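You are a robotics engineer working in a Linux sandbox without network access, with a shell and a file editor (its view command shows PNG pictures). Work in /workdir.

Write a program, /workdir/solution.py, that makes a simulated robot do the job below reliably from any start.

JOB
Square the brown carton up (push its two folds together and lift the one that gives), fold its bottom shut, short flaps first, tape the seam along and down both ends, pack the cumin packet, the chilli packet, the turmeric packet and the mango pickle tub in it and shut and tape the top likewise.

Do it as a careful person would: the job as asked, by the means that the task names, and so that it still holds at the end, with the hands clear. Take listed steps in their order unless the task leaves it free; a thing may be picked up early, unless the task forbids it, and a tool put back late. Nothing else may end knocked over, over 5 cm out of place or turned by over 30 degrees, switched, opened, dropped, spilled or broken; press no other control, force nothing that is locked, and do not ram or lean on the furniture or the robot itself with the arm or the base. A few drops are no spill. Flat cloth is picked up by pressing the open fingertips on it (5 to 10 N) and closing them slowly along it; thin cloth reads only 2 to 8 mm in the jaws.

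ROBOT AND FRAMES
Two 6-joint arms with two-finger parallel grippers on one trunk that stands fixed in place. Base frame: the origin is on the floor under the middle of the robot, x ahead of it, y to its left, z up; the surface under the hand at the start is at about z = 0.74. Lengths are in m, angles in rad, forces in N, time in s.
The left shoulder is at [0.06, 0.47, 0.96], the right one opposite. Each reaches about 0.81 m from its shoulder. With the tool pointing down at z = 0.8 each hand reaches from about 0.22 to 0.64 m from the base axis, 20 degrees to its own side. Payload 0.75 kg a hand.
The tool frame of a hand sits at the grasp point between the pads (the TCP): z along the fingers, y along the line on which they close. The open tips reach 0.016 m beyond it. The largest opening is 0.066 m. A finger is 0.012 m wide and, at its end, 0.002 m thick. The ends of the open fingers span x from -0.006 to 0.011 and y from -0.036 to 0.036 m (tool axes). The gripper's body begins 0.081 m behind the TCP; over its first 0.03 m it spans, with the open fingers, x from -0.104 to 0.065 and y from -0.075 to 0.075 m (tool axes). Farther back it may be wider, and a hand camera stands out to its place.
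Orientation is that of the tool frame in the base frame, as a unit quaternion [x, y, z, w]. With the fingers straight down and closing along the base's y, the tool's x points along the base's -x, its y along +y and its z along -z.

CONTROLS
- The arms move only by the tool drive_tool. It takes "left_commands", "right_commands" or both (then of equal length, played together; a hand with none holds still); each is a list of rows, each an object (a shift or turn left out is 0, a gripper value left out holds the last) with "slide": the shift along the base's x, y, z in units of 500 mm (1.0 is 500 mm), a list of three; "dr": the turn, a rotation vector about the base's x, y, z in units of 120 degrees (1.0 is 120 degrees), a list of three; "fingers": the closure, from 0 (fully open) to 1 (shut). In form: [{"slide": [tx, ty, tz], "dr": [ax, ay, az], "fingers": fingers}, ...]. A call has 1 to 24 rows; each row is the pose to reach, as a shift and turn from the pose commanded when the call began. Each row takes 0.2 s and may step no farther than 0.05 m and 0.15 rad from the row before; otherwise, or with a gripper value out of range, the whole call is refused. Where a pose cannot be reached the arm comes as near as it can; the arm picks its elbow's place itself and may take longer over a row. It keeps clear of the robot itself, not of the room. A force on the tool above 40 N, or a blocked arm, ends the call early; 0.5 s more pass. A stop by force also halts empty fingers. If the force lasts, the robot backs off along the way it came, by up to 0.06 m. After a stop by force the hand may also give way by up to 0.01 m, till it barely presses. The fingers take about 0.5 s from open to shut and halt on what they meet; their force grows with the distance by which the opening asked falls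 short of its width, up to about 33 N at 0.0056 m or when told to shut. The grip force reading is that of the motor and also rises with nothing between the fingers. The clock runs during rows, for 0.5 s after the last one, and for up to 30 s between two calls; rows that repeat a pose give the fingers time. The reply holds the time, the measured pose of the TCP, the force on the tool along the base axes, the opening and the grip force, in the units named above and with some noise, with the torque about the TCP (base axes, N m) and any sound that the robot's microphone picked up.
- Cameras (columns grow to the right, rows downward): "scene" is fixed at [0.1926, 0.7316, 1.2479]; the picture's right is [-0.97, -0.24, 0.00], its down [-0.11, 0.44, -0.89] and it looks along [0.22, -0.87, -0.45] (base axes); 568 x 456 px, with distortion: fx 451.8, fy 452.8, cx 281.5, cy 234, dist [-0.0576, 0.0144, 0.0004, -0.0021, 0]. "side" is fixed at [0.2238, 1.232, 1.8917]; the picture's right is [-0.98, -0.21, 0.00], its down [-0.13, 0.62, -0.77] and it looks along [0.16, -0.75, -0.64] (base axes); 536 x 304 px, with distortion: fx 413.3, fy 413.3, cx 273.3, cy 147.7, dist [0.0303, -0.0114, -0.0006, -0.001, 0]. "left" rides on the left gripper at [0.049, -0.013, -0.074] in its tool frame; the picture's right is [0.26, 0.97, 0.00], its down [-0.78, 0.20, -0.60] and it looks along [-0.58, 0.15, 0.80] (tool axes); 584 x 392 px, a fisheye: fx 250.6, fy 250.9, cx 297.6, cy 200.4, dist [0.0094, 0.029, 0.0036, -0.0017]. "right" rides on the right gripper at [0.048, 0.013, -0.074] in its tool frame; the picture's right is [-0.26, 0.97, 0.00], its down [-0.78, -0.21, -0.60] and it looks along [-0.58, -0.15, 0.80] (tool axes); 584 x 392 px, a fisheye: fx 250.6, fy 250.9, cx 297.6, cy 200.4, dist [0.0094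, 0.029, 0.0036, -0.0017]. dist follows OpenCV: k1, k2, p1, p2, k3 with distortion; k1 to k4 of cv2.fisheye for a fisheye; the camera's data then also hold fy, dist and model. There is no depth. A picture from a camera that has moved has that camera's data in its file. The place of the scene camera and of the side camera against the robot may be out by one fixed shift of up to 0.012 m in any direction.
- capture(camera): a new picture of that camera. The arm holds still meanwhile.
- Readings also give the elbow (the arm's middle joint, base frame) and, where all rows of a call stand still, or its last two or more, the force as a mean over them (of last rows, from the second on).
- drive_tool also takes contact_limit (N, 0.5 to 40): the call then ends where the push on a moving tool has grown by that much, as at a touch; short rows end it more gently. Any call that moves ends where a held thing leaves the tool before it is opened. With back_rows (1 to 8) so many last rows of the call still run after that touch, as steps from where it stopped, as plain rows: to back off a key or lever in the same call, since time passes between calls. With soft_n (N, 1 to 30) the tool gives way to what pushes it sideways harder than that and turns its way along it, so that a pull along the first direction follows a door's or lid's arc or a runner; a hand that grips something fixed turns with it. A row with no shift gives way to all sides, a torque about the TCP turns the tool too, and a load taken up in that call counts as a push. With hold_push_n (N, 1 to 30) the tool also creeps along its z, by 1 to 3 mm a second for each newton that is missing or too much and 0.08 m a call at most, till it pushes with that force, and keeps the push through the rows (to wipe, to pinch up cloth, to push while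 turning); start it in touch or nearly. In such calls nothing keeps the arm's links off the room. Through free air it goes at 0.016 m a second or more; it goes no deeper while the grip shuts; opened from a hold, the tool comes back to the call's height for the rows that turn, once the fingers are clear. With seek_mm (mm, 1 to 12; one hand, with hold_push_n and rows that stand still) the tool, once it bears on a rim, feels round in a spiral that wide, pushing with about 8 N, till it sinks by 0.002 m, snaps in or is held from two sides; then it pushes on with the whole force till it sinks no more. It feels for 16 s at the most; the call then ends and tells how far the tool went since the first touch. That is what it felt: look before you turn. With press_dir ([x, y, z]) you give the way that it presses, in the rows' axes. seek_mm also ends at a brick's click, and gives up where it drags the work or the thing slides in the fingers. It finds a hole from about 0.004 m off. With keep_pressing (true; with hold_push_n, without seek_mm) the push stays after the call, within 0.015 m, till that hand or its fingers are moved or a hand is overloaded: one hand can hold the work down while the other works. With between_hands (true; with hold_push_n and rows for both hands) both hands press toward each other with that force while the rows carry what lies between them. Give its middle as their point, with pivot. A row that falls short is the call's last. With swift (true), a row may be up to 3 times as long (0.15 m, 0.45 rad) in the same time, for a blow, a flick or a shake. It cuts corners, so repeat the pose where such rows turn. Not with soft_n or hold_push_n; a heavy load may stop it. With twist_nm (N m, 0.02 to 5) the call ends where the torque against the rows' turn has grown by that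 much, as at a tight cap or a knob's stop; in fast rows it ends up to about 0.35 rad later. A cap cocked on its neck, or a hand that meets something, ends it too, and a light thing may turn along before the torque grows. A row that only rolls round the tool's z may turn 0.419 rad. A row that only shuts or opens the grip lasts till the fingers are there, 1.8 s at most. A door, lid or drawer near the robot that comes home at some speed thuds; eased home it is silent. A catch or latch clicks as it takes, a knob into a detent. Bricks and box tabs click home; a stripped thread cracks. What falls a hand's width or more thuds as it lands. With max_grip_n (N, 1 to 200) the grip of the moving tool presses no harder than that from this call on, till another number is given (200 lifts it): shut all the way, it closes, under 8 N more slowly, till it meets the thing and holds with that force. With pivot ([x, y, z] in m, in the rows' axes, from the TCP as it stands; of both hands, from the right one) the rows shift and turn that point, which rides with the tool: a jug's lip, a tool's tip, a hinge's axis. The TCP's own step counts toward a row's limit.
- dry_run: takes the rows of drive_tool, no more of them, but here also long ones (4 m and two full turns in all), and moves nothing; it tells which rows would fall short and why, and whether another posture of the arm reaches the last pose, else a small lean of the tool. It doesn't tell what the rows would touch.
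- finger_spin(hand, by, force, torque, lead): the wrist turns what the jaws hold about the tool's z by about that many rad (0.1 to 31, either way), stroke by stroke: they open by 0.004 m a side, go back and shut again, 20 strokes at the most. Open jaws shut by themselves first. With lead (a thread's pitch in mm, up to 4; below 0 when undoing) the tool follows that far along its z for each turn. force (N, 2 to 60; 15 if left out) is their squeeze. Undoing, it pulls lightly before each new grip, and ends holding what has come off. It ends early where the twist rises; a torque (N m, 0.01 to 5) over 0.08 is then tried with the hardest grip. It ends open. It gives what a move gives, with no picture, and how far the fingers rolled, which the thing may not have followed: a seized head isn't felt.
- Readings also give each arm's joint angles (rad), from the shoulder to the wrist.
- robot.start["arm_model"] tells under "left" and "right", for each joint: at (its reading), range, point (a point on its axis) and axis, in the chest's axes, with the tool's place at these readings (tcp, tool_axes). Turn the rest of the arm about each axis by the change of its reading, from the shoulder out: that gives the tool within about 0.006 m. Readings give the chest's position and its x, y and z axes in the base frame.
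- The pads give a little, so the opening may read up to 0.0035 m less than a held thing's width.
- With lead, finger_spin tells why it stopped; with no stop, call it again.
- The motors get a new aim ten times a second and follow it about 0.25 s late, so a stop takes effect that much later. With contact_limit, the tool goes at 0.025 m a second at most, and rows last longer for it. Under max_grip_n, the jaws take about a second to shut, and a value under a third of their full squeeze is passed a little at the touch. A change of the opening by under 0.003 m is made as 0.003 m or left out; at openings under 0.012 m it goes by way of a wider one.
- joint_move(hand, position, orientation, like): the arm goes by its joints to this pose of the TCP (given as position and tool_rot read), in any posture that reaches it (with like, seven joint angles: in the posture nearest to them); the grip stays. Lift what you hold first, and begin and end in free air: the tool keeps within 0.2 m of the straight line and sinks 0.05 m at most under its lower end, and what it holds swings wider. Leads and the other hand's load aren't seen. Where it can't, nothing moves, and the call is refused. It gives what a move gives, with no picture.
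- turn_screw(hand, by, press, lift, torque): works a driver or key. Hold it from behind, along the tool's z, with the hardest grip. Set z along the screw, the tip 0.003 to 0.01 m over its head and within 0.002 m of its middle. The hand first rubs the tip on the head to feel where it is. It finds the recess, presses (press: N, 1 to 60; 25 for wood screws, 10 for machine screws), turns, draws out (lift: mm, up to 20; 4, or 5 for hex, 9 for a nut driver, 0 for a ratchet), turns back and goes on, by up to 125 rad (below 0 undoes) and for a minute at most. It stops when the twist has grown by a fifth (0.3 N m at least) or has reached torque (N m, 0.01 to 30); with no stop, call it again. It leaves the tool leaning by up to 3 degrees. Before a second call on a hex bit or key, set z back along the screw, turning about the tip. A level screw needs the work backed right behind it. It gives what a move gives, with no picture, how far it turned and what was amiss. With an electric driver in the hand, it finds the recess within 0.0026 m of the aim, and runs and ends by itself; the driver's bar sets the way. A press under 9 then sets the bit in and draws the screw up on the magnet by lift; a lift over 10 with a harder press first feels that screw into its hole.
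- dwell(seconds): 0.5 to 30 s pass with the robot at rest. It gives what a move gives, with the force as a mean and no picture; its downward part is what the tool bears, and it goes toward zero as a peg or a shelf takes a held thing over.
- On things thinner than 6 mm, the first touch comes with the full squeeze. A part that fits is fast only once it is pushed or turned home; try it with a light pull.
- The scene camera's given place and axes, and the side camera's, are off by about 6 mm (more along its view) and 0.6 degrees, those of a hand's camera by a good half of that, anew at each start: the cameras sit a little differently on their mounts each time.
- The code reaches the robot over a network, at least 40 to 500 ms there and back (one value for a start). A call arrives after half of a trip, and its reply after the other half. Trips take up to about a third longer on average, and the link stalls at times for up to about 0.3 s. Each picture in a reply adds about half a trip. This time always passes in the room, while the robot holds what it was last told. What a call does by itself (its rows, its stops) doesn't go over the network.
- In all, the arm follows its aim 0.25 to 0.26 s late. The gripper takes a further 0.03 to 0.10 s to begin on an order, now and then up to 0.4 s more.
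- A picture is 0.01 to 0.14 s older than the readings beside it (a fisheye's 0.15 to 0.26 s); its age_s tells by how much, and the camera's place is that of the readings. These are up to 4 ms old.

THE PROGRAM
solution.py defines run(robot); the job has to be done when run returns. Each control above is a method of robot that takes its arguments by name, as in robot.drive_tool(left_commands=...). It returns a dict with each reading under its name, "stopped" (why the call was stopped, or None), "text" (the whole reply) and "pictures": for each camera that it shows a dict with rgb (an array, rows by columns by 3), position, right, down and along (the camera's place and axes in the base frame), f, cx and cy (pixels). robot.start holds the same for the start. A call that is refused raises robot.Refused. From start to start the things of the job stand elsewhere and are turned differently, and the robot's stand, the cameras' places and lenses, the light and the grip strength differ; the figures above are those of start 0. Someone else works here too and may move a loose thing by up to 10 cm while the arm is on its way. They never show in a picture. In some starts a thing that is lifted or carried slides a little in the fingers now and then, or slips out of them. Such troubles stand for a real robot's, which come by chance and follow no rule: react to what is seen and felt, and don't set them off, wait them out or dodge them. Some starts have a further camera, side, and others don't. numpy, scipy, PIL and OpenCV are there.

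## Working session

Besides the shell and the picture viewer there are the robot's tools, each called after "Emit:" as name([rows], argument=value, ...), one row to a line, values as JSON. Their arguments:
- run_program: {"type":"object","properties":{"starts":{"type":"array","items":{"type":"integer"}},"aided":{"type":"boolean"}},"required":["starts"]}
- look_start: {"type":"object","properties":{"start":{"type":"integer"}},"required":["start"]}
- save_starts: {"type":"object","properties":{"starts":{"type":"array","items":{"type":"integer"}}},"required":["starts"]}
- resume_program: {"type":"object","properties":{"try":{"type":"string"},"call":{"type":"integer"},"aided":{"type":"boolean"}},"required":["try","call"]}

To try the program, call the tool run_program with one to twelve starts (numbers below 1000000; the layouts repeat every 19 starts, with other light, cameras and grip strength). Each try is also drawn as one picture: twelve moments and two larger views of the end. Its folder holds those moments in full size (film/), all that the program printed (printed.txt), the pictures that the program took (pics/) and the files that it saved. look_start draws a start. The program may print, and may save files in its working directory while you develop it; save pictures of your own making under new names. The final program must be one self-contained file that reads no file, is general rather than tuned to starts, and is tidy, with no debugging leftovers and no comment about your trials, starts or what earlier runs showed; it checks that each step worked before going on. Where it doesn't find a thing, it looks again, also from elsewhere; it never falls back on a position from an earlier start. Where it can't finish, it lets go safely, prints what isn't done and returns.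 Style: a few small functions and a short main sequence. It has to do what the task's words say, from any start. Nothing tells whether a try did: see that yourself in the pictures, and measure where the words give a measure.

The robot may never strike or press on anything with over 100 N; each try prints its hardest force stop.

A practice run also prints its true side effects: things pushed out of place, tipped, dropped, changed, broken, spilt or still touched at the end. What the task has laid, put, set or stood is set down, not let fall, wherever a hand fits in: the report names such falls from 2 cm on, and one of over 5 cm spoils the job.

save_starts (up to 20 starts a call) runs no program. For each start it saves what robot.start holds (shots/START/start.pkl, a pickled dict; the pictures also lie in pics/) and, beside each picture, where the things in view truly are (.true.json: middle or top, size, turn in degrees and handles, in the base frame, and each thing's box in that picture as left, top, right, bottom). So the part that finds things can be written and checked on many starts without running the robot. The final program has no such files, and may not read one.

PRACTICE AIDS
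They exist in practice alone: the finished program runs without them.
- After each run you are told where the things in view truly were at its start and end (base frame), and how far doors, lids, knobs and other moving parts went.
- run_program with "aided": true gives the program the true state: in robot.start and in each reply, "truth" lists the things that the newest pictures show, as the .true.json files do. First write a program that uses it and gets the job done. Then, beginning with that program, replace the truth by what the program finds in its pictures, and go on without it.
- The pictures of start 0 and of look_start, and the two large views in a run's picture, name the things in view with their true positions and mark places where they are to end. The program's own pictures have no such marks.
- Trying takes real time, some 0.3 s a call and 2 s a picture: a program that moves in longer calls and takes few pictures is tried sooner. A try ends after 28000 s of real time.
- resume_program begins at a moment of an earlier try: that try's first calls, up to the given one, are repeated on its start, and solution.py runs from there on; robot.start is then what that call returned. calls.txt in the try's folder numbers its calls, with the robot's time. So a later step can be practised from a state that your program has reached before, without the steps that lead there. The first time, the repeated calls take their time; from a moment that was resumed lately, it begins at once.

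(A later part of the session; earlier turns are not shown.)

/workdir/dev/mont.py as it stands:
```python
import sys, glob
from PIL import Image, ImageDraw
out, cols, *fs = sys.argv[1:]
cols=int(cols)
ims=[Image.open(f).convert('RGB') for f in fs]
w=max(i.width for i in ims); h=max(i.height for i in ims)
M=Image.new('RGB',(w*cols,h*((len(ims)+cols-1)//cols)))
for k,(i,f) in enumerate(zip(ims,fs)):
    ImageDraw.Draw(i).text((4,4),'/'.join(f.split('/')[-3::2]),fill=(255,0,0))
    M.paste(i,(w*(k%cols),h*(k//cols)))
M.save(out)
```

```bash
cd /workdir; cat src/30_things.py; cat src/80_job.py; cat runs/082_start290/printed.txt
```

```text
# ---------------------------------------------------------------- the things

LENGTH, WIDTH, HEIGHT, FLAP, CARD = 0.21, 0.15, 0.101, 0.076, 0.0035
PACKET = np.array([0.085, 0.048, 0.036])
TUB_RADIUS, TUB_HEIGHT = 0.026, 0.068

# Ranges of warmth and of greenness.
TINTS = {'carton': ((0.2, 1.5), (-0.2, 0.3)), 'tape gun': ((-2.0, -0.35), (-0.5, 0.25)), 'tape': ((0.75, 3.0), (-0.3, 0.8)),
         'cumin packet': ((-0.7, 0.3), (0.24, 2.0)), 'chilli packet': ((0.2, 2.5), (-2.5, -0.28)),
         'turmeric packet': ((0.4, 3.0), (0.42, 2.0)), 'mango pickle tub': ((1.1, 3.0), (-0.4, 0.35))}


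def slab(x, y, z):
    """An upright block between pairs of coordinates."""
    return block(np.mean([x, y, z], 1), np.eye(3), np.ptp([x, y, z], axis=1))


def disc(x, y, radius, z):
    size = 2 * radius * np.cos(np.pi / 12), 2 * radius * np.sin(np.pi / 12), np.ptp(z)
    return [block([x, y, np.mean(z)], turn(Z, angle), size) for angle in range(0, 180, 30)]


class Thing:
    """Something on the table: its tinted blocks, the heights at which they show its plan, and where it was last seen."""

    def __init__(self, name, parts, levels, turns=range(0, 180, 6)):
        self.name, self.parts, self.levels, self.turns = name, np.array(parts), levels, turns
        self.middle, self.yaw = np.array([0.45, 0.0, TABLE]), 0.0

    @property
    def axes(self):
        return turn(Z, self.yaw)

    def at(self, x=0.0, y=0.0, z=0.0):
        return self.middle + self.axes @ [x, y, z]

    def moved(self, middle, yaw):
        self.middle, self.yaw = np.append(middle[:2], TABLE), yaw

    def found(self, pose, outlines):
        self.moved(pose[:2], pose[2])

    def outline(self, camera):
        return Outline(camera, TINTS[self.name], isinstance(self, (Packet, Tub)))

    def bulk(self):
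        return block(self.middle + Z * self.size[2] / 2, self.axes, self.size)

    def plan(self):
        return self.parts

    def forms(self):
        """Takes on each form that the thing may have, the expected one first and last."""
        yield

    def fit(self, rig, outlines, pose, **options):
        """Refines a pose (x, y, yaw); gives it with the share of the outline that was found."""
        return fit(rig, lambda v: placed(self.parts, [*v[:2], TABLE], turn(Z, v[2])), pose, [0.02, 0.02, 8], outlines, **options)


class Packet(Thing):
    """A packet lying along x, held with the fingertips at a height. A grasp is how far ahead of the middle they go,
    the way they come from, and the hand's lean, roll and skew."""
    size, width, height = PACKET, PACKET[1], 0.022
    grasps = list(product([0.016], (0, 180), (18, 25, 32, 39), (-12, 0, 12), (-10, 0, 10)))

    def __init__(self, name):
        super().__init__(name, [block(Z * PACKET[2] / 2, np.eye(3), PACKET)], (0.004, 0.032))


class Tub(Thing):
    """The tub, known by its lid."""
    size, width, height = (0.047, 0.047, TUB_HEIGHT), 2 * TUB_RADIUS, 0.046
    grasps = list(product([0.004], range(0, 360, 10), [25], [0], [0]))

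    def __init__(self, name):
        super().__init__(name, disc(0, 0, TUB_RADIUS, (TUB_HEIGHT - 0.016, TUB_HEIGHT)), (0.06,), [0])


class Gun(Thing):
    """The tape gun lying on its side with its nose along x, known by its handle and the hub of its roll."""
    size = (0.307, 0.125, 0.058)

    def __init__(self):
        parts = [slab((-0.153, -0.022), (-0.028, -0.006), (0.012, 0.046)), *disc(0.036, 0.008, 0.037, (0.054, 0.056))]
        super().__init__('tape gun', parts, (0.045,), range(-180, 180, 6))


def carton_blocks(corner=90.0, upper=(0, 0, 0, 0), lower=(0, 0, 0, 0)):
    """Each wall with its two flaps, about the carton's middle, the seam along x; in the order -y, +x, +y, -x."""
    long, short = X * LENGTH, turn(Z, corner) @ X * WIDTH
    blocks = []
    for k, (edge, middle) in enumerate(((long, -short / 2), (short, long / 2), (-long, short / 2), (-short, -long / 2))):
        along, size = unit(edge), np.linalg.norm(edge)
        out = np.cross(along, Z)
        middle = middle + out * CARD / 2
        blocks.append(block(middle, np.column_stack([along, out, Z]), (size + CARD, CARD, HEIGHT)))
        for end, angle in ((Z, np.radians(upper[k])), (-Z, np.radians(lower[k]))):
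            way = end * np.cos(angle) - out * np.sin(angle)
            hinge = middle + end * (HEIGHT / 2 - 0.004 * (k % 2))
            axes = np.column_stack([along, np.cross(along, way), way])
            blocks.append(block(hinge + way * FLAP / 2, axes, (size - 0.005, CARD, FLAP)))
    return np.array(blocks)


class LyingCarton(Thing):
    """The carton on a long wall, whose middle is its origin; the folds run along x and the corner opens from -y."""

    def __init__(self):
        super().__init__('carton', [], (), range(-60, 61, 4))
        self.moved([0.35, 0.1], 0)
        self.opened(2.0)

    def shape(self, corner):
        R = np.column_stack([-Y, Z, -X])
        return placed(carton_blocks(corner), Z * CARD + R @ turn(Z, corner) @ X * WIDTH / 2, R)

    def opened(self, corner):
        self.corner, self.parts, self.levels = corner, self.shape(corner), (0.005, WIDTH * np.sin(np.radians(corner)))

    def forms(self):
        for corner in (self.corner, 2, 88, 45, self.corner):
            self.opened(corner)
            yield

    def fit(self, rig, outlines, pose, **options):
        values, share = fit(rig, lambda v: placed(self.shape(v[3]), [*v[:2], TABLE], turn(Z, v[2])), [*pose, self.corner],
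                            [0.02, 0.02, 8, 1 + self.corner / 10], outlines, **options)
        self.opened(values[3])
        return values[:3], share


class Carton(Thing):
    """The standing carton with its seam along x; flaps holds how far the upper ones are bent."""

    def __init__(self, middle, yaw, upright):
        self.name, self.turns, self.upright, self.flaps, self.taped = 'carton', range(-45, 135, 4), upright, np.zeros(4), False
        self.rim = HEIGHT + (0.002 if upright else FLAP - 0.001)
        self.levels, self.size = (0.005, self.rim), (LENGTH + 2 * CARD, WIDTH + 2 * CARD, self.rim + FLAP)
        self.moved(middle, yaw)

    def moved(self, middle, yaw):
        """The seam's heading is kept between -45 and 135 degrees."""
        halves = int((yaw + 45) // 180)
        super().moved(middle, yaw - 180 * halves)
        self.flaps = np.roll(self.flaps, 2 * halves)

    def at(self, x=0.0, y=0.0, z=0.0):
        """A point, from the middle of the rim."""
        return super().at(x, y, z + self.rim)

    def flap(self, index, angle, radius, sideways=0.0):
        """A point on the outer face of an upper flap, and that face's normal."""
        out = turn(Z, self.yaw + 90 * (index - 1)) @ X
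        side = np.cross(Z, out)
        bend = turn(side, -angle)
        hinge = self.at(z=-0.004 * (index % 2)) + out * ((LENGTH if index % 2 else WIDTH) + CARD) / 2
        return hinge + bend @ (Z * radius + out * CARD / 2) + side * sideways, bend @ out

    def shape(self, values):
        x, y, yaw, corner, *flaps = values
        core = block(0 * Z, np.column_stack([X, turn(Z, corner) @ X, Z]), (LENGTH, WIDTH, HEIGHT - 0.01))
        blocks = np.array([core, *carton_blocks(corner, flaps, [90 * self.upright] * 4)])
        return placed(blocks, [x, y, TABLE + self.rim - HEIGHT / 2], turn(Z, yaw + 45 - corner / 2))

    def blocks(self):
        return self.shape([*self.middle[:2], self.yaw, 90, *self.flaps])

    def plan(self):
        return block(0 * Z, np.eye(3), self.size)[None]

    def forms(self):
        expected = self.flaps
        for folded in ((1, 1, 1, 1), (0, 1, 0, 1), (0, 0, 0, 0), (1, 1, 1, 1)):
            self.flaps = expected * folded
            yield

    def fit(self, rig, outlines, pose, **options):
        yaw = self.yaw + (pose[2] - self.yaw + 90) % 180 - 90
        return fit(rig, self.shape, [*pose[:2], yaw, 90, *self.flaps], [0.02, 0.02, 8, 4, 8, 8, 8, 8], outlines, **options)

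    def found(self, pose, outlines):
        """Also notes flaps that stand higher than they should."""
        super().found(pose, outlines)
        for k, expected in enumerate(self.flaps):
            higher = range(0, int(expected) - 20, 10)
            self.flaps[k] = next((angle for angle in higher if self.stands_out(k, angle, outlines)), expected)

    def stands_out(self, index, angle, outlines):
        """Whether bare card is seen wherever a flap at this angle would stand out from the carton as it is expected."""
        spots = product((0.04, 0.05, 0.06, 0.068), np.linspace(-0.06, 0.06, 7))
        probes, normal = np.array([self.flap(index, angle, *spot)[0] for spot in spots]), self.flap(index, angle, 0)[1]
        blocks, votes = self.blocks(), []
        blocks[:, :, :3] *= 1 + 0.004 / np.linalg.norm(blocks[:, :, :3], axis=1, keepdims=True)
        for outline in outlines:
            camera = outline.camera
            free = ~struck(blocks, camera.p, probes) & (np.abs(unit(probes - camera.p) @ normal) > 0.2)
            vote, warmth = camera.sample(outline.vote, probes)[free], camera.sample(camera.tint, probes)[free, 0]
            votes.extend(np.where((0.15 < warmth) & (warmth < 0.75), vote, -np.abs(vote)))
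        return np.sum(np.greater(votes, 0)) > max(4, 0.4 * len(votes), 0.8 * np.count_nonzero(votes))


# ---------------------------------------------------------------- finding things

CELL = 0.004
VIEWS = (55, 55), (85, 62), (35, 50)
CALIBRATION_VIEWS = ((55, 55), (40, 50, 0.3, 35), (60, 50, 0.3, 100), (120, 50, 0.3, 100), (120, 40, 0.37, 35),
                     (120, 40, 0.37, -100), (60, 60, 0.37, -100), (60, 60, 0.37, -35))


def rough_pose(thing, outlines):
    """How well and where the thing's plan best matches a top view made of the pictures."""
    table = grid((0.14, 0.76), (-0.48, 0.48), TABLE, CELL)
    votes = np.array([o.camera.sample(o.vote, table + Z * z) for o in outlines for z in thing.levels])
    view = np.where(votes.min(0) < -0.5, -1, votes.max(0))
    span = int(np.abs(thing.plan()[:, :2]).sum(2).max() * 1.5 / CELL) + 6
    cells = grid(*[(-span * CELL, (span + 0.5) * CELL)] * 2, 0, CELL)
    plan = np.float32(struck(thing.plan(), Z * 100, cells.reshape(-1, 3))).reshape(cells.shape[:2])
    border = cv2.dilate(plan, np.ones((9, 9))) - cv2.dilate(plan, np.ones((3, 3)))
    pattern, best = plan / plan.sum() - border / border.sum(), (-np.inf,)
    for yaw in thing.turns:
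        turned = cv2.warpAffine(pattern, cv2.getRotationMatrix2D((span, span), -yaw, 1), plan.shape)
        score = cv2.filter2D(view, -1, turned, borderType=cv2.BORDER_REPLICATE) / 2
        best = max(best, (score.max(), *table.reshape(-1, 3)[score.argmax(), :2], yaw))
    return best[0], best[1:]


def recognise(rig, thing, cameras, enough=1.35, **options):
    """Takes the thing's pose from the pictures; tells whether it was found in them."""
    outlines = [thing.outline(camera) for camera in cameras]
    for _ in thing.forms():
        score, pose = rough_pose(thing, outlines)
        pose, share = thing.fit(rig, outlines, pose, **options)
        if min(score, share) > enough / 3 and score + share > enough:
            thing.found(pose, outlines)
            return True
    return False


def viewpoint(hand, target, heading, elevation, distance=0.4, spin=0, aside=14):
    """A pose from which the hand's camera sees the target, so many degrees aside from the fingers' way."""
    R = leaning(turn(Z, SIDE[hand] * heading) @ X, 90 - aside - elevation)
    sight = R @ turn(Y, -aside) @ Z
    R = turn(sight, SIDE[hand] * spin) @ R
    return in_reach(hand, target - sight * distance - R @ [0.049, 0, -0.074], R)


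def survey(rig, target, *view):
    """Pictures from both hands."""
    try:
        rig.travel(*both(viewpoint, (target, *view)), fingers=dict(left=0, right=0))
    except Stopped:
        withdraw(rig)
    return [rig.look(hand) for hand in HANDS]


def search(rig, *things, first=0, **options):
    """Looks for things, from other places while one is missing; gives those that were not found."""
    for view in VIEWS[first:] + VIEWS[:first]:
        if things:
            cameras = survey(rig, np.mean([thing.middle + Z * max(thing.levels) * 0.7 for thing in things], 0), *view)
            things = [thing for thing in things if not recognise(rig, thing, cameras, **options)]
    return things


def locate(rig, *things, **options):
    for thing in search(rig, *things, **options):
        raise Failed(f'the {thing.name} was not found')


def calibrate(rig, flat):
    """Finds the errors of the joints' readings and of the cameras from many views of the flat carton."""
    for _ in range(2):
        locate(rig, flat, wobble=WOBBLE * 8)
        target = flat.at(0, -WIDTH / 2)
        outlines = [flat.outline(camera) for view in CALIBRATION_VIEWS for camera in survey(rig, target, *view)]
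        pose, share = flat.fit(rig, outlines, [*flat.middle[:2], flat.yaw], learn=True)
        if share > 0.7:
            return flat.moved(pose[:2], pose[2])
        rig.calibrate(BIAS_SPREAD * 0, np.diag(BIAS_SPREAD ** -2))
    raise Failed('the cameras could not be calibrated')


# ---------------------------------------------------------------- the job

PACKING_PLACE = np.array([0.305, 0, TABLE])


def ensure(rig, what, step, done, thing=None):
    """Repeats a step till it is seen to be done, with a fresh look at a thing after each try, at last from elsewhere."""
    for view in (0, 0, 1, 0, 1, 0):
        try:
            step()
        except Stopped as why:
            print(f'{what}: {why}')
            withdraw(rig)
        if thing:
            locate(rig, thing, first=view)
        if done():
            return
    raise Failed(f'could not {what}')


class Job:
    """The steps of the job. Places on the table are reckoned from where the tape gun lay."""

    def __init__(self, rig):
        self.rig, self.flat, self.gun = rig, LyingCarton(), Gun()
        self.box = self.home = None

    def place(self, x, left_of_gun, y=0.0):
        """A place on the table at x and y, or farther left to keep its distance from the gun."""
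        return np.array([x, max(self.home.middle[1] + left_of_gun, y), TABLE])

    def square(self):
        rig, flat = self.rig, self.flat
        calibrate(rig, flat)
        locate(rig, self.gun)
        self.home = copy(self.gun)
        goal = self.place(0.335, 0.332)

        def lies_ready():
            return np.linalg.norm(flat.middle - goal) < 0.015 and abs(flat.yaw) < 3.5

        def open_up():
            if not lies_ready():
                ensure(rig, 'slide the flat carton', lambda: slide_flat(rig, flat, goal), lies_ready, flat)
            square_up(rig, flat)

        ensure(rig, 'square the carton up', open_up, lambda: abs(flat.corner - 90) < 12, flat)
        self.box = Carton(goal, 90, upright=False)

        def stands():
            if not search(rig, self.box):
                return True
            locate(rig, flat)

        ensure(rig, 'stand the carton up', lambda: stand_up(rig, flat), stands)

    def bring(self, goal, yaw, near=0.02, straight=7):
        """Slides the standing carton by a long flap till it is near a place and a heading."""
        box = self.box

        def there():
            return np.linalg.norm(box.middle - goal) < near and abs(box.yaw - yaw) < straight

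        if not there():
            ensure(self.rig, 'move the carton', lambda: swing(self.rig, box, goal, (yaw - box.yaw + 135) % 180 - 135), there, box)

    def shut(self, pincher, start, end, yaw):
        rig, box = self.rig, self.box
        self.bring(start, 90, 0.04, 12)
        ensure(rig, 'fold the short flaps', lambda: fold_short_flaps(rig, box), lambda: min(box.flaps[1::2]) > 55, box)
        ensure(rig, 'fold the first long flap', lambda: fold_far_flap(rig, box, pincher), lambda: box.flaps[0] > 25, box)
        self.bring(end, yaw, 0.018, 5)
        ensure(rig, 'fold the long flaps', lambda: fold_long_flaps(rig, box), lambda: min(box.flaps) > 35, box)

    def tape(self, rest):
        """The tape tears if the roller meets the near wall too high or too low, so each new try meets it elsewhere."""
        rig, box, depths = self.rig, self.box, cycle((0, -0.0025, 0.003))
        ensure(rig, 'tape the seam', lambda: tape_seam(rig, box, self.gun, rest, next(depths)),
               lambda: box.taped and seam_is_taped(rig, box) and ends_are_taped(rig, box), box)

    def shut_bottom(self):
        self.shut('right', self.place(0.325, 0.335), self.place(0.32, 0.21, -0.005), -20)

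    def tape_bottom(self):
        aside = copy(self.home)
        aside.middle = aside.middle - Y * 0.03
        self.tape(aside)

    def turn_over(self):
        """The carton has the same outline either way up, but only its bottom is taped."""
        rig, box, goal = self.rig, self.box, self.place(0.335, 0.3)
        ensure(rig, 'turn the carton over', lambda: turn_over(rig, box, goal), lambda: not seam_is_taped(rig, box), box)
        self.box = Carton(box.middle, box.yaw, upright=True)

    def pack_first(self, goods, *spot):
        """Packs the first of the goods that lie on the table."""
        rig, box, thing, leftmost = self.rig, self.box, goods[0], self.home.middle[1] + 0.425
        self.bring(PACKING_PLACE, 90, 0.025, 8)
        ensure(rig, f'pack the {thing.name}', lambda: pack(rig, box, thing, goods[1:], self.gun, spot, leftmost),
               lambda: np.isfinite(along_inside(rig, box, thing)), box)

    def pack(self):
        """The packets go side by side along the far wall, the outer ones first, and the tub to the near wall."""
        goods = [Packet('cumin packet'), Packet('chilli packet'), Packet('turmeric packet'), Tub('mango pickle tub')]
        self.pack_first(goods, 0.02, 0.044, True)
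        self.pack_first(goods[1:], -0.02, 0.044, True)
        gap = np.mean([along_inside(self.rig, self.box, thing) for thing in goods[:2]])
        self.pack_first(goods[2:], np.clip(np.nan_to_num(gap), -0.018, 0.018), 0.045)
        self.pack_first(goods[3:], 0, -0.058)

    def shut_top(self):
        self.shut('left', PACKING_PLACE, self.place(0.385, 0.21), -25)

    def tape_top(self):
        self.tape(self.home)

    def tidy(self):
        rig, gun, home = self.rig, self.gun, self.home

        def lies_home():
            return np.linalg.norm(gun.middle - home.middle) < 0.035 and np.trace(gun.axes.T @ home.axes) > 2.85

        def put_back():
            park(rig, 'left')
            take_gun(rig, gun)
            put_gun(rig, gun, home)

        locate(rig, gun)
        if not lies_home():
            ensure(rig, 'put the tape gun back', put_back, lies_home, gun)


STEPS = {'square the carton up': Job.square, 'fold the bottom shut': Job.shut_bottom, 'tape the bottom': Job.tape_bottom,
         'turn the carton over': Job.turn_over, 'pack the goods': Job.pack, 'fold the top shut': Job.shut_top,
         'tape the top': Job.tape_top, 'put the tape gun back': Job.tidy}


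def run(robot):
    rig = Rig(robot)
    job, todo = Job(rig), list(STEPS)
    try:
        while todo:
            STEPS[todo[0]](job)
            todo.pop(0)
        park(rig, *HANDS)
    except (Failed, robot.Refused) as why:
        print(f'Stopped: {why}. Not done: {", ".join(todo)}.')
        withdraw(rig)
pack the mango pickle tub: the mango pickle tub is not where it was
```

```bash
cd /workdir; cat src/20_camera.py; cat dev/off.py; python3 dev/mont.py tmp/m.png 2 runs/082_start290/pics/432_left.png runs/082_start290/pics/433_right.png; ls runs/082_start290/pics | tail -50
```

```text
# ---------------------------------------------------------------- pictures

class Camera:
    """A picture of a hand's fisheye camera; tint holds how much warmer and greener than the table each pixel is.

    whites collects the table's colour in all pictures of this camera."""

    def __init__(self, picture, hand, joints, bias, whites):
        self.hand, self.joints = hand, joints
        axes = Rotation.from_matrix(np.column_stack([picture[k] for k in ('right', 'down', 'along')])).as_matrix()
        p, R = chain(hand, joints)[:2]
        self.mount = R.T @ (picture['position'] - p), R.T @ axes
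        self.p, self.R = self.pose(bias)
        self.f, self.centre = np.array([picture['f'], picture['fy']]), np.array([picture['cx'], picture['cy']])
        self.lens = [*picture['dist'][::-1], 1]
        smooth = cv2.GaussianBlur(picture['rgb'].astype(np.float32), (0, 0), 0.7)
        self.light, tint = smooth.max(2), np.log(smooth + 4) @ [[1, -1], [0, 2], [-1, -1]] - 0.14
        table = self.sample(np.dstack([tint, self.light]), grid((0.23, 0.68), (-0.2, 0.35), TABLE, 0.01)).reshape(-1, 3)
        bare = table[(table[:, 2] > 50) & (np.abs(table[:, :2]) < [0.25, 0.15]).all(1), :2]
        if len(bare) > 100:
            whites.append(np.median(bare[bare[:, 0] < np.percentile(bare[:, 0], 20) + 0.08], 0))
        self.tint = tint - np.median(whites or [0], 0)

    def pose(self, bias):
        own = bias[BIAS[self.hand]]
        p, R = chain(self.hand, self.joints + own[6:])[:2]
        return p + R @ (self.mount[0] + own[:3]), R @ rotmat(own[3:6]) @ self.mount[1]

    def slack(self, bias):
        """How the camera shifts and turns with each of the errors."""
        p, R = self.pose(bias)
        poses = [self.pose(bias + step) for step in 1e-5 * np.eye(len(bias))]
        return np.array([[*(q - p), *rotvec(Q @ R.T)] for q, Q in poses]).T / 1e-5

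    def project(self, points):
        local = (np.asarray(points, float) - self.p) @ self.R
        r = np.hypot(local[..., 0], local[..., 1]) + 1e-12
        angle = np.arctan2(r, local[..., 2])
        return local[..., :2] * (angle * np.polyval(self.lens, np.minimum(angle ** 2, 3)) / r)[..., None] * self.f + self.centre

    def sample(self, image, points):
        """What an image holds where a list or grid of points shows; zero beyond its border."""
        pixels = self.project(points).astype(np.float32)
        values = cv2.remap(np.float32(image), pixels.reshape(-1, pixels.shape[-2], 2), None, cv2.INTER_LINEAR)
        return values.reshape(pixels.shape[:-1] + image.shape[2:])


def grid(x, y, z, step):
    return np.stack(np.broadcast_arrays(np.arange(*x, step), np.arange(*y, step)[:, None], z), -1)


class Outline:
    """The patches of one tint in a picture and their border; dark pixels, such as the fingers, tell nothing."""

    def __init__(self, camera, tint, convex=False):
        low, high = np.transpose(tint)
        likeness = np.minimum(np.minimum(camera.tint - low, high - camera.tint).min(2) / 0.15, (camera.light - 14) / 8)
        inside = cv2.medianBlur(np.uint8(likeness > 0), 3)
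        for border in cv2.findContours(inside, cv2.RETR_EXTERNAL, cv2.CHAIN_APPROX_SIMPLE)[0]:
            cv2.fillPoly(inside, [cv2.convexHull(border) if convex else border], 1)
        self.camera, self.vote = camera, np.where(inside, 1, np.where(camera.light > 48, -1, 0))
        self.clear = cv2.erode(np.uint8(self.vote != 0), np.ones((7, 7), np.uint8), borderValue=0)
        rows, columns = np.nonzero(inside & self.clear > cv2.erode(inside, np.ones((3, 3), np.uint8)))
        soft = cv2.GaussianBlur(np.clip(likeness, -1, 1), (0, 0), 1.2)
        slope = np.column_stack([cv2.Sobel(soft, cv2.CV_64F, *d)[rows, columns] / 8 for d in ((1, 0), (0, 1))])
        steep = np.linalg.norm(slope, axis=1)
        keep = steep > 0.1
        self.normals = -slope[keep] / steep[keep, None]
        beyond = np.clip(soft[rows, columns][keep] / steep[keep], -1.5, 1.5)
        self.points = np.column_stack([columns, rows])[keep] + self.normals * beyond[:, None]

    def match(self, pixels, normals, gate):
        """For each pixel the nearest border point that faces the same way, and whether it lies within the gate."""
        if not len(self.points):
            return pixels, np.zeros(len(pixels), bool)
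        far, index = cKDTree(np.hstack([self.points, self.normals * gate * 2])).query(np.hstack([pixels, normals * gate * 2]))
        return self.points[index], far < gate


# ---------------------------------------------------------------- fitting shapes made of blocks

# How far a camera may be from its reckoned pose: in a view from afar, and where a thing is to be found against the hand itself.
WOBBLE = np.repeat([0.0012, 0.004], 3)
CLOSE = np.array([1e-5, 1e-5, 0.005, 4e-5, 4e-5, 4e-5])


def block(centre, axes, size):
    """A block as a 3 x 4 array: its half edges and its centre."""
    return np.column_stack([np.asarray(axes) * np.asarray(size) / 2, centre])


def placed(blocks, p, R):
    return R @ blocks + np.outer(p, [0, 0, 0, 1])


def struck(blocks, origin, points):
    """Whether the rays from origin through the points meet a block."""
    inverse = np.linalg.inv(blocks[:, :, :3])
    start = np.einsum('bij,bj->bi', inverse, origin - blocks[:, :, 3])[:, None]
    way = (points - origin) @ inverse.transpose(0, 2, 1) + 1e-12
    near, far = (-np.sign(way) - start) / way, (np.sign(way) - start) / way
    return (np.maximum(near.max(2), 0) < far.min(2)).any(0)


def silhouette(blocks, origin):
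    """Points of the blocks' outline as seen from origin: block, place on it, and outward direction."""
    index, spots, along = [], [], []
    for b, axis, one, other in product(range(len(blocks)), range(3), (-1, 1), (-1, 1)):
        count = int(np.linalg.norm(blocks[b, :, axis]) / 0.003)
        spots += [[*np.roll([t, one, other], axis), 1] for t in (np.arange(count) * 2 + 1) / max(count, 1) - 1]
        index, along = index + [b] * count, along + [blocks[b, :, axis]] * count
    index, spots = np.array(index), np.array(spots)
    points = np.einsum('nij,nj->ni', blocks[index], spots)
    side = unit(np.cross(points - origin, along))
    free = [sum(struck(blocks, origin, points + side * s * d) for d in (0.0004, 0.004)) == 0 for s in (1, -1)]
    keep = free[0] != free[1]
    return index[keep], spots[keep], (side * np.where(free[0], 1, -1)[:, None])[keep]


def misfit(outline, blocks, changes, gate):
    """How far the blocks' outline lies from the picture's, and how that changes with the shape and the camera."""
    camera = outline.camera
    index, spots, side = silhouette(blocks, camera.p)
    points = np.einsum('nij,nj->ni', blocks[index], spots)
    pixels = camera.project(points)
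    slope = (camera.project(points[:, None] + 1e-4 * np.eye(3)) - pixels[:, None]) / 1e-4
    along = np.einsum('ni,nij->nj', np.cross(side, points - camera.p), slope)
    normals = unit(along[:, ::-1] * [1, -1])
    normals *= np.sign(np.einsum('ni,nij,nj->n', side, slope, normals))[:, None]
    found, near = outline.match(pixels, normals, gate)
    pull = np.einsum('nij,nj->ni', slope, normals)
    by_shape = np.einsum('ni,knij,nj->nk', pull, changes[:, index], spots)
    by_camera = -np.hstack([pull, np.cross(points - camera.p, pull)])
    in_view = near | (camera.sample(outline.clear, points) > 0.5)
    return ((found - pixels) * normals).sum(1)[near], by_shape[near], by_camera[near], in_view.sum()


def fit(rig, shape, guess, spread, outlines, wobble=WOBBLE, learn=False):
    """Fits shape(values) to outlines; gives the values and the share of the shape's outline that was found."""
    guess, spread = np.asarray(guess, float), np.asarray(spread, float)
    n, m = len(guess), len(guess) + len(rig.bias)
    start = np.concatenate([guess, rig.bias, np.zeros(6 * len(outlines))])
    prior = block_diag(np.diag(spread ** -2), rig.certainty, *[np.diag(wobble ** -2)] * len(outlines))
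    x, slacks = start.copy(), [outline.camera.slack(rig.bias) * learn for outline in outlines]
    for gate in (24, 16, 11, 8, 6, 4, 3, 3):
        blocks = shape(x[:n])
        changes = np.array([(shape(x[:n] + step) - blocks) / step.sum() for step in np.diag(spread / 100)])
        rows, gaps, in_view = [], [], 0
        for k, outline in enumerate(outlines):
            (p, R), own = outline.camera.pose(x[n:m]), x[m:].reshape(-1, 6)[k]
            outline.camera.p, outline.camera.R = p + own[:3], rotmat(own[3:]) @ R
            gap, by_shape, by_camera, count = misfit(outline, blocks, changes, gate)
            rows.append(np.hstack([by_shape, by_camera @ slacks[k], np.kron(np.eye(len(outlines))[k], by_camera)]))
            gaps, in_view = gaps + [gap], in_view + count
        J, gap, step = np.vstack(rows), np.concatenate(gaps), x * 0
        for _ in range(4):
            weighted = J.T / (max(gate / 2, 2) ** 2 + 9 * (gap - J @ step) ** 2)
            certainty = weighted @ J + prior
            step = np.linalg.solve(certainty, weighted @ gap + prior @ (start - x))
        x += step
    if learn:
        rig.calibrate(x[n:m], np.linalg.inv(np.linalg.inv(certainty)[n:m, n:m]))
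    return x[:n], len(gap) / max(in_view, 20)


import sys, glob, json, pickle, os
from PIL import Image
for _f in sorted(glob.glob('/workdir/src/[0-8]*.py')): exec(compile(open(_f).read(),_f,'exec'))
def Cam(pic, hand='left', joints=np.zeros(6), bias=BIAS_SPREAD*0, whites=None):
    pic=dict(pic); pic.setdefault('fy',pic['f'])
    c=Camera(pic,hand,joints,bias,[] if whites is None else whites); c.rgb=pic['rgb']; return c
class R0:
    def __init__(s): s.bias, s.certainty = np.zeros(24), np.diag(BIAS_SPREAD ** -2.0)
    def calibrate(s, b, c): s.bias, s.certainty = b, c
def cams(run, bias=None):
    out = []; W = {h: [] for h in HANDS}
    for e in log(run):
        if 'left_position' in e['o']: last = e['o']
        if e['cam'] in HANDS:
            b = bias if bias is not None else e['bias'][:24] if e.get('bias') is not None else BIAS_SPREAD*0
            out.append(Cam(e['pic'], e['cam'], np.delete(last[e['cam'] + '_joint angles'], 2), b, W[e['cam']])); out[-1].n=e['n']; out[-1].e=e
    return out
def startcams(s):
    S=pickle.load(open(f'/workdir/shots/{s}/start.pkl','rb')); return [Cam(S['pictures'][h],h,np.delete(S[h+'_joint angles'],2)) for h in HANDS]
def overlay(cam, B, scale=0.7, ol=None, gain=1.3):
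    im=draw(cam,[],scale,gain=gain)
    if ol is not None:
        for a in ol.points: cv2.circle(im,tuple(np.int32(a*scale)),0,(0,255,255),-1)
    i,sp,n=silhouette(B,cam.p)
    for a in cam.project(np.einsum('nij,nj->ni',B[i],sp)): cv2.circle(im,tuple(np.int32(np.clip(a*scale,-999,999))),1,(255,0,255),-1)
    return im
def all_things(): return [Packet(n+' packet') for n in ('cumin','chilli','turmeric')]+[Tub('mango pickle tub'),Gun()]
def true_pose(T,th):
    if isinstance(th,LyingCarton): o,y=flat_truth(T); return np.array([*o[:2],y])
    t=T.get('blue tape gun' if th.name=='tape gun' else th.name)
    if t is None: return np.zeros(3)
    return np.array([*t['centre'][:2],t['yaw']+90*('packet' in th.name)])
def perr(th,tp):
    d=(th.yaw-tp[2]+90)%180-90 if 'gun' not in th.name else (th.yaw-tp[2]+180)%360-180
    return f"{(th.middle[0]-tp[0])*1000:.0f},{(th.middle[1]-tp[1])*1000:.0f},{d*('tub' not in th.name):.1f}"
np.set_printoptions(linewidth=200,suppress=True,precision=4)
def r3(x, n=3): return np.round(np.asarray(x, float), n).tolist()
def loadpic(path):
    d = json.load(open(path.replace('.png', '.json'))); d['rgb'] = np.array(Image.open(path).convert('RGB')); return d
def draw(cam, segs, scale=1.5, col=(255, 0, 255), img=None, gain=1.0):
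    if img is None:
        img = cv2.resize(np.clip(cam.rgb * gain, 0, 255).astype(np.uint8), None, fx=scale, fy=scale, interpolation=cv2.INTER_CUBIC)
    for a, b in segs:
        P = np.linspace(a, b, 16); uv = (cam.project(P) + 0.5) * scale - 0.5
        if np.abs(uv).max() < 1e4: cv2.polylines(img, [np.round(uv * 16).astype(np.int32)], False, col, 1, cv2.LINE_AA, 4)
    return img
def sheet(imgs, out, cols=3):
    H = max(i.shape[0] for i in imgs); W = max(i.shape[1] for i in imgs); rows = (len(imgs) + cols - 1) // cols
    m = np.zeros((H * rows, W * cols, 3), np.uint8)
    for k, i in enumerate(imgs): m[(k // cols) * H:(k // cols) * H + i.shape[0], (k % cols) * W:(k % cols) * W + i.shape[1]] = i
    Image.fromarray(m).save(out)
def loop(P): return [(P[i], P[(i + 1) % len(P)]) for i in range(len(P))]
def lastrun(): return sorted(glob.glob('/workdir/runs/*'))[-1]
def rectify(cam, o, ex, ey, xr, yr, res=0.0004, gain=1.0, grid=0.02):
    xs = np.arange(xr[0], xr[1], res); ys = np.arange(yr[0], yr[1], res)
    X = np.asarray(o) + xs[None, :, None] * np.asarray(ex) + ys[:, None, None] * np.asarray(ey)
    uv = cam.project(X).astype(np.float32)
    im = cv2.remap(np.clip(cam.rgb * gain, 0, 255).astype(np.uint8), uv[..., 0], uv[..., 1], cv2.INTER_CUBIC)
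    if grid:
        ov = im.copy()
        for g in np.arange(np.ceil(xr[0] / grid), xr[1] / grid):
            i = int(round((g * grid - xr[0]) / res)); cv2.line(ov, (i, 0), (i, len(ys)), (255, 0, 0), 1)
        for g in np.arange(np.ceil(yr[0] / grid), yr[1] / grid):
            i = int(round((g * grid - yr[0]) / res)); cv2.line(ov, (0, i), (len(xs), i), (255, 0, 0), 1)
        im = cv2.addWeighted(im, 0.7, ov, 0.3, 0)
        for g in np.arange(np.ceil(xr[0] / grid), xr[1] / grid):
            cv2.putText(im, f'{g*grid*1000:.0f}', (int((g * grid - xr[0]) / res) + 1, 10), 0, 0.35, (255, 255, 0), 1)
        for g in np.arange(np.ceil(yr[0] / grid), yr[1] / grid):
            cv2.putText(im, f'{g*grid*1000:.0f}', (1, int((g * grid - yr[0]) / res) - 1), 0, 0.35, (255, 255, 0), 1)
    return im
def plot(series, w=260, h=200, title='', rng=None):
    im = np.full((h, w, 3), 255, np.uint8); A = np.vstack([np.c_[x, y] for x, y in series])
    lo, hi = (A.min(0), A.max(0)) if rng is None else (np.array(rng[0]), np.array(rng[1]))
    T = lambda P: ((P - lo) / (hi - lo + 1e-9) * [w - 20, -(h - 30)] + [10, h - 10]).astype(np.int32)
    cv2.line(im, tuple(T(np.array([lo[0], 0]))), tuple(T(np.array([hi[0], 0]))), (200, 200, 200))
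    for (x, y), c in zip(series, [(255, 0, 0), (0, 150, 0), (0, 0, 255), (200, 120, 0), (150, 0, 150), (0, 150, 150)] * 5):
        P = T(np.c_[x, y]); cv2.polylines(im, [P], False, c, 1, cv2.LINE_AA)
        for p in P: cv2.circle(im, tuple(p), 1, c, -1)
    cv2.putText(im, f'{title} y {lo[1]:.3g}..{hi[1]:.3g}', (2, 12), 0, 0.4, (0, 0, 0), 1)
    return im

def log(run=None): return pickle.load(open((run or lastrun())+'/log.pkl','rb'))
def shots(run=None, out='/workdir/tmp/a.png', cols=3, scale=0.9, sel=None, cams=None, gain=1.4):
    P=[e for e in log(run) if e['cam'] and (cams is None or e['cam'] in cams)]
    if sel is not None: P=[P[i] for i in sel] if not isinstance(sel,slice) else P[sel]
    ims=[]
    for e in P:
        im=draw(Cam(e['pic']),[],scale,gain=gain); cv2.putText(im,f"#{e['n']} {e['cam']}",(4,14),0,0.5,(255,255,0),1); ims.append(im)
    sheet(ims,out,cols)
def truth(s):
    T = {}
    for f in glob.glob(f'/workdir/shots/{s}/pics/*.true.json'): T.update({t['name'].replace('brown carton ', ''): t for t in json.load(open(f))['things']})
    return T
def flat_truth(T):
    t = T['inside']
    yaw = t['yaw'] + 90
    return np.array(t['top']) * [1, 1, 0] + turn(Z, yaw) @ X * 0.0447, yaw
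def replay(run, a=0, b=9999, both=False):
    for e in log(run if '/' in run else glob.glob(f'/workdir/runs/{run}*')[0]):
        if a <= e['n'] <= b and 'state' in e:
            s = f"#{e['n']}"
            for h, d in e['state'].items():
                if both or h + '_commands' in e['kw']: s += f" {h[0].upper()} {r3(d['aim'][0])} e{np.int32(np.round((d['p'] - d['aim'][0]) * 1000)).tolist()} F{np.int32(d['force']).tolist()} o{d['opening'] * 1000:.0f}"
            T = e.get('TRUTH', {}); c = T.get('brown carton')
            if c: s += f" C{c['centre']} {c['yaw']:.0f} {c.get('tilt')}"
            s += ' ' + ' '.join(f"{''.join(w[0] for w in k.split()[:2])}={v['now']:.0f}" for k, v in sorted(T.items()) if 'now' in v and v['n'] == e['n'] and abs(v['now']) > 3.5 and abs(v['now'] - 90) > 3)
            print(s.replace(', ', ','), e['o']['stopped'] or '')

def job_state(run, n):
    e=[e for e in log(run) if e['n']<=n and 'memo' in e][-1]; M=pickle.loads(e['memo']); out={}
    for k,(cls,d) in M['job'].items(): o=object.__new__(globals()[cls]); o.__dict__.update(d); out[k]=o
    r=R0(); r.bias,r.certainty=M['bias']; return r,out
430_right.json
430_right.png
432_left.json
432_left.png
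433_right.json
433_right.png
441_left.json
441_left.png
442_right.json
442_right.png
459_left.json
459_left.png
460_right.json
460_right.png
470_left.json
470_left.png
471_right.json
471_right.png
481_left.json
481_left.png
482_right.json
482_right.png
484_left.json
484_left.png
485_right.json
485_right.png
489_right.json
489_right.png
501_left.json
501_left.png
508_left.json
508_left.png
510_left.json
510_left.png
526_left.json
526_left.png
536_left.json
536_left.png
537_right.json
537_right.png
540_left.json
540_left.png
542_left.json
542_left.png
543_right.json
543_right.png
545_left.json
545_left.png
546_right.json
546_right.png
```

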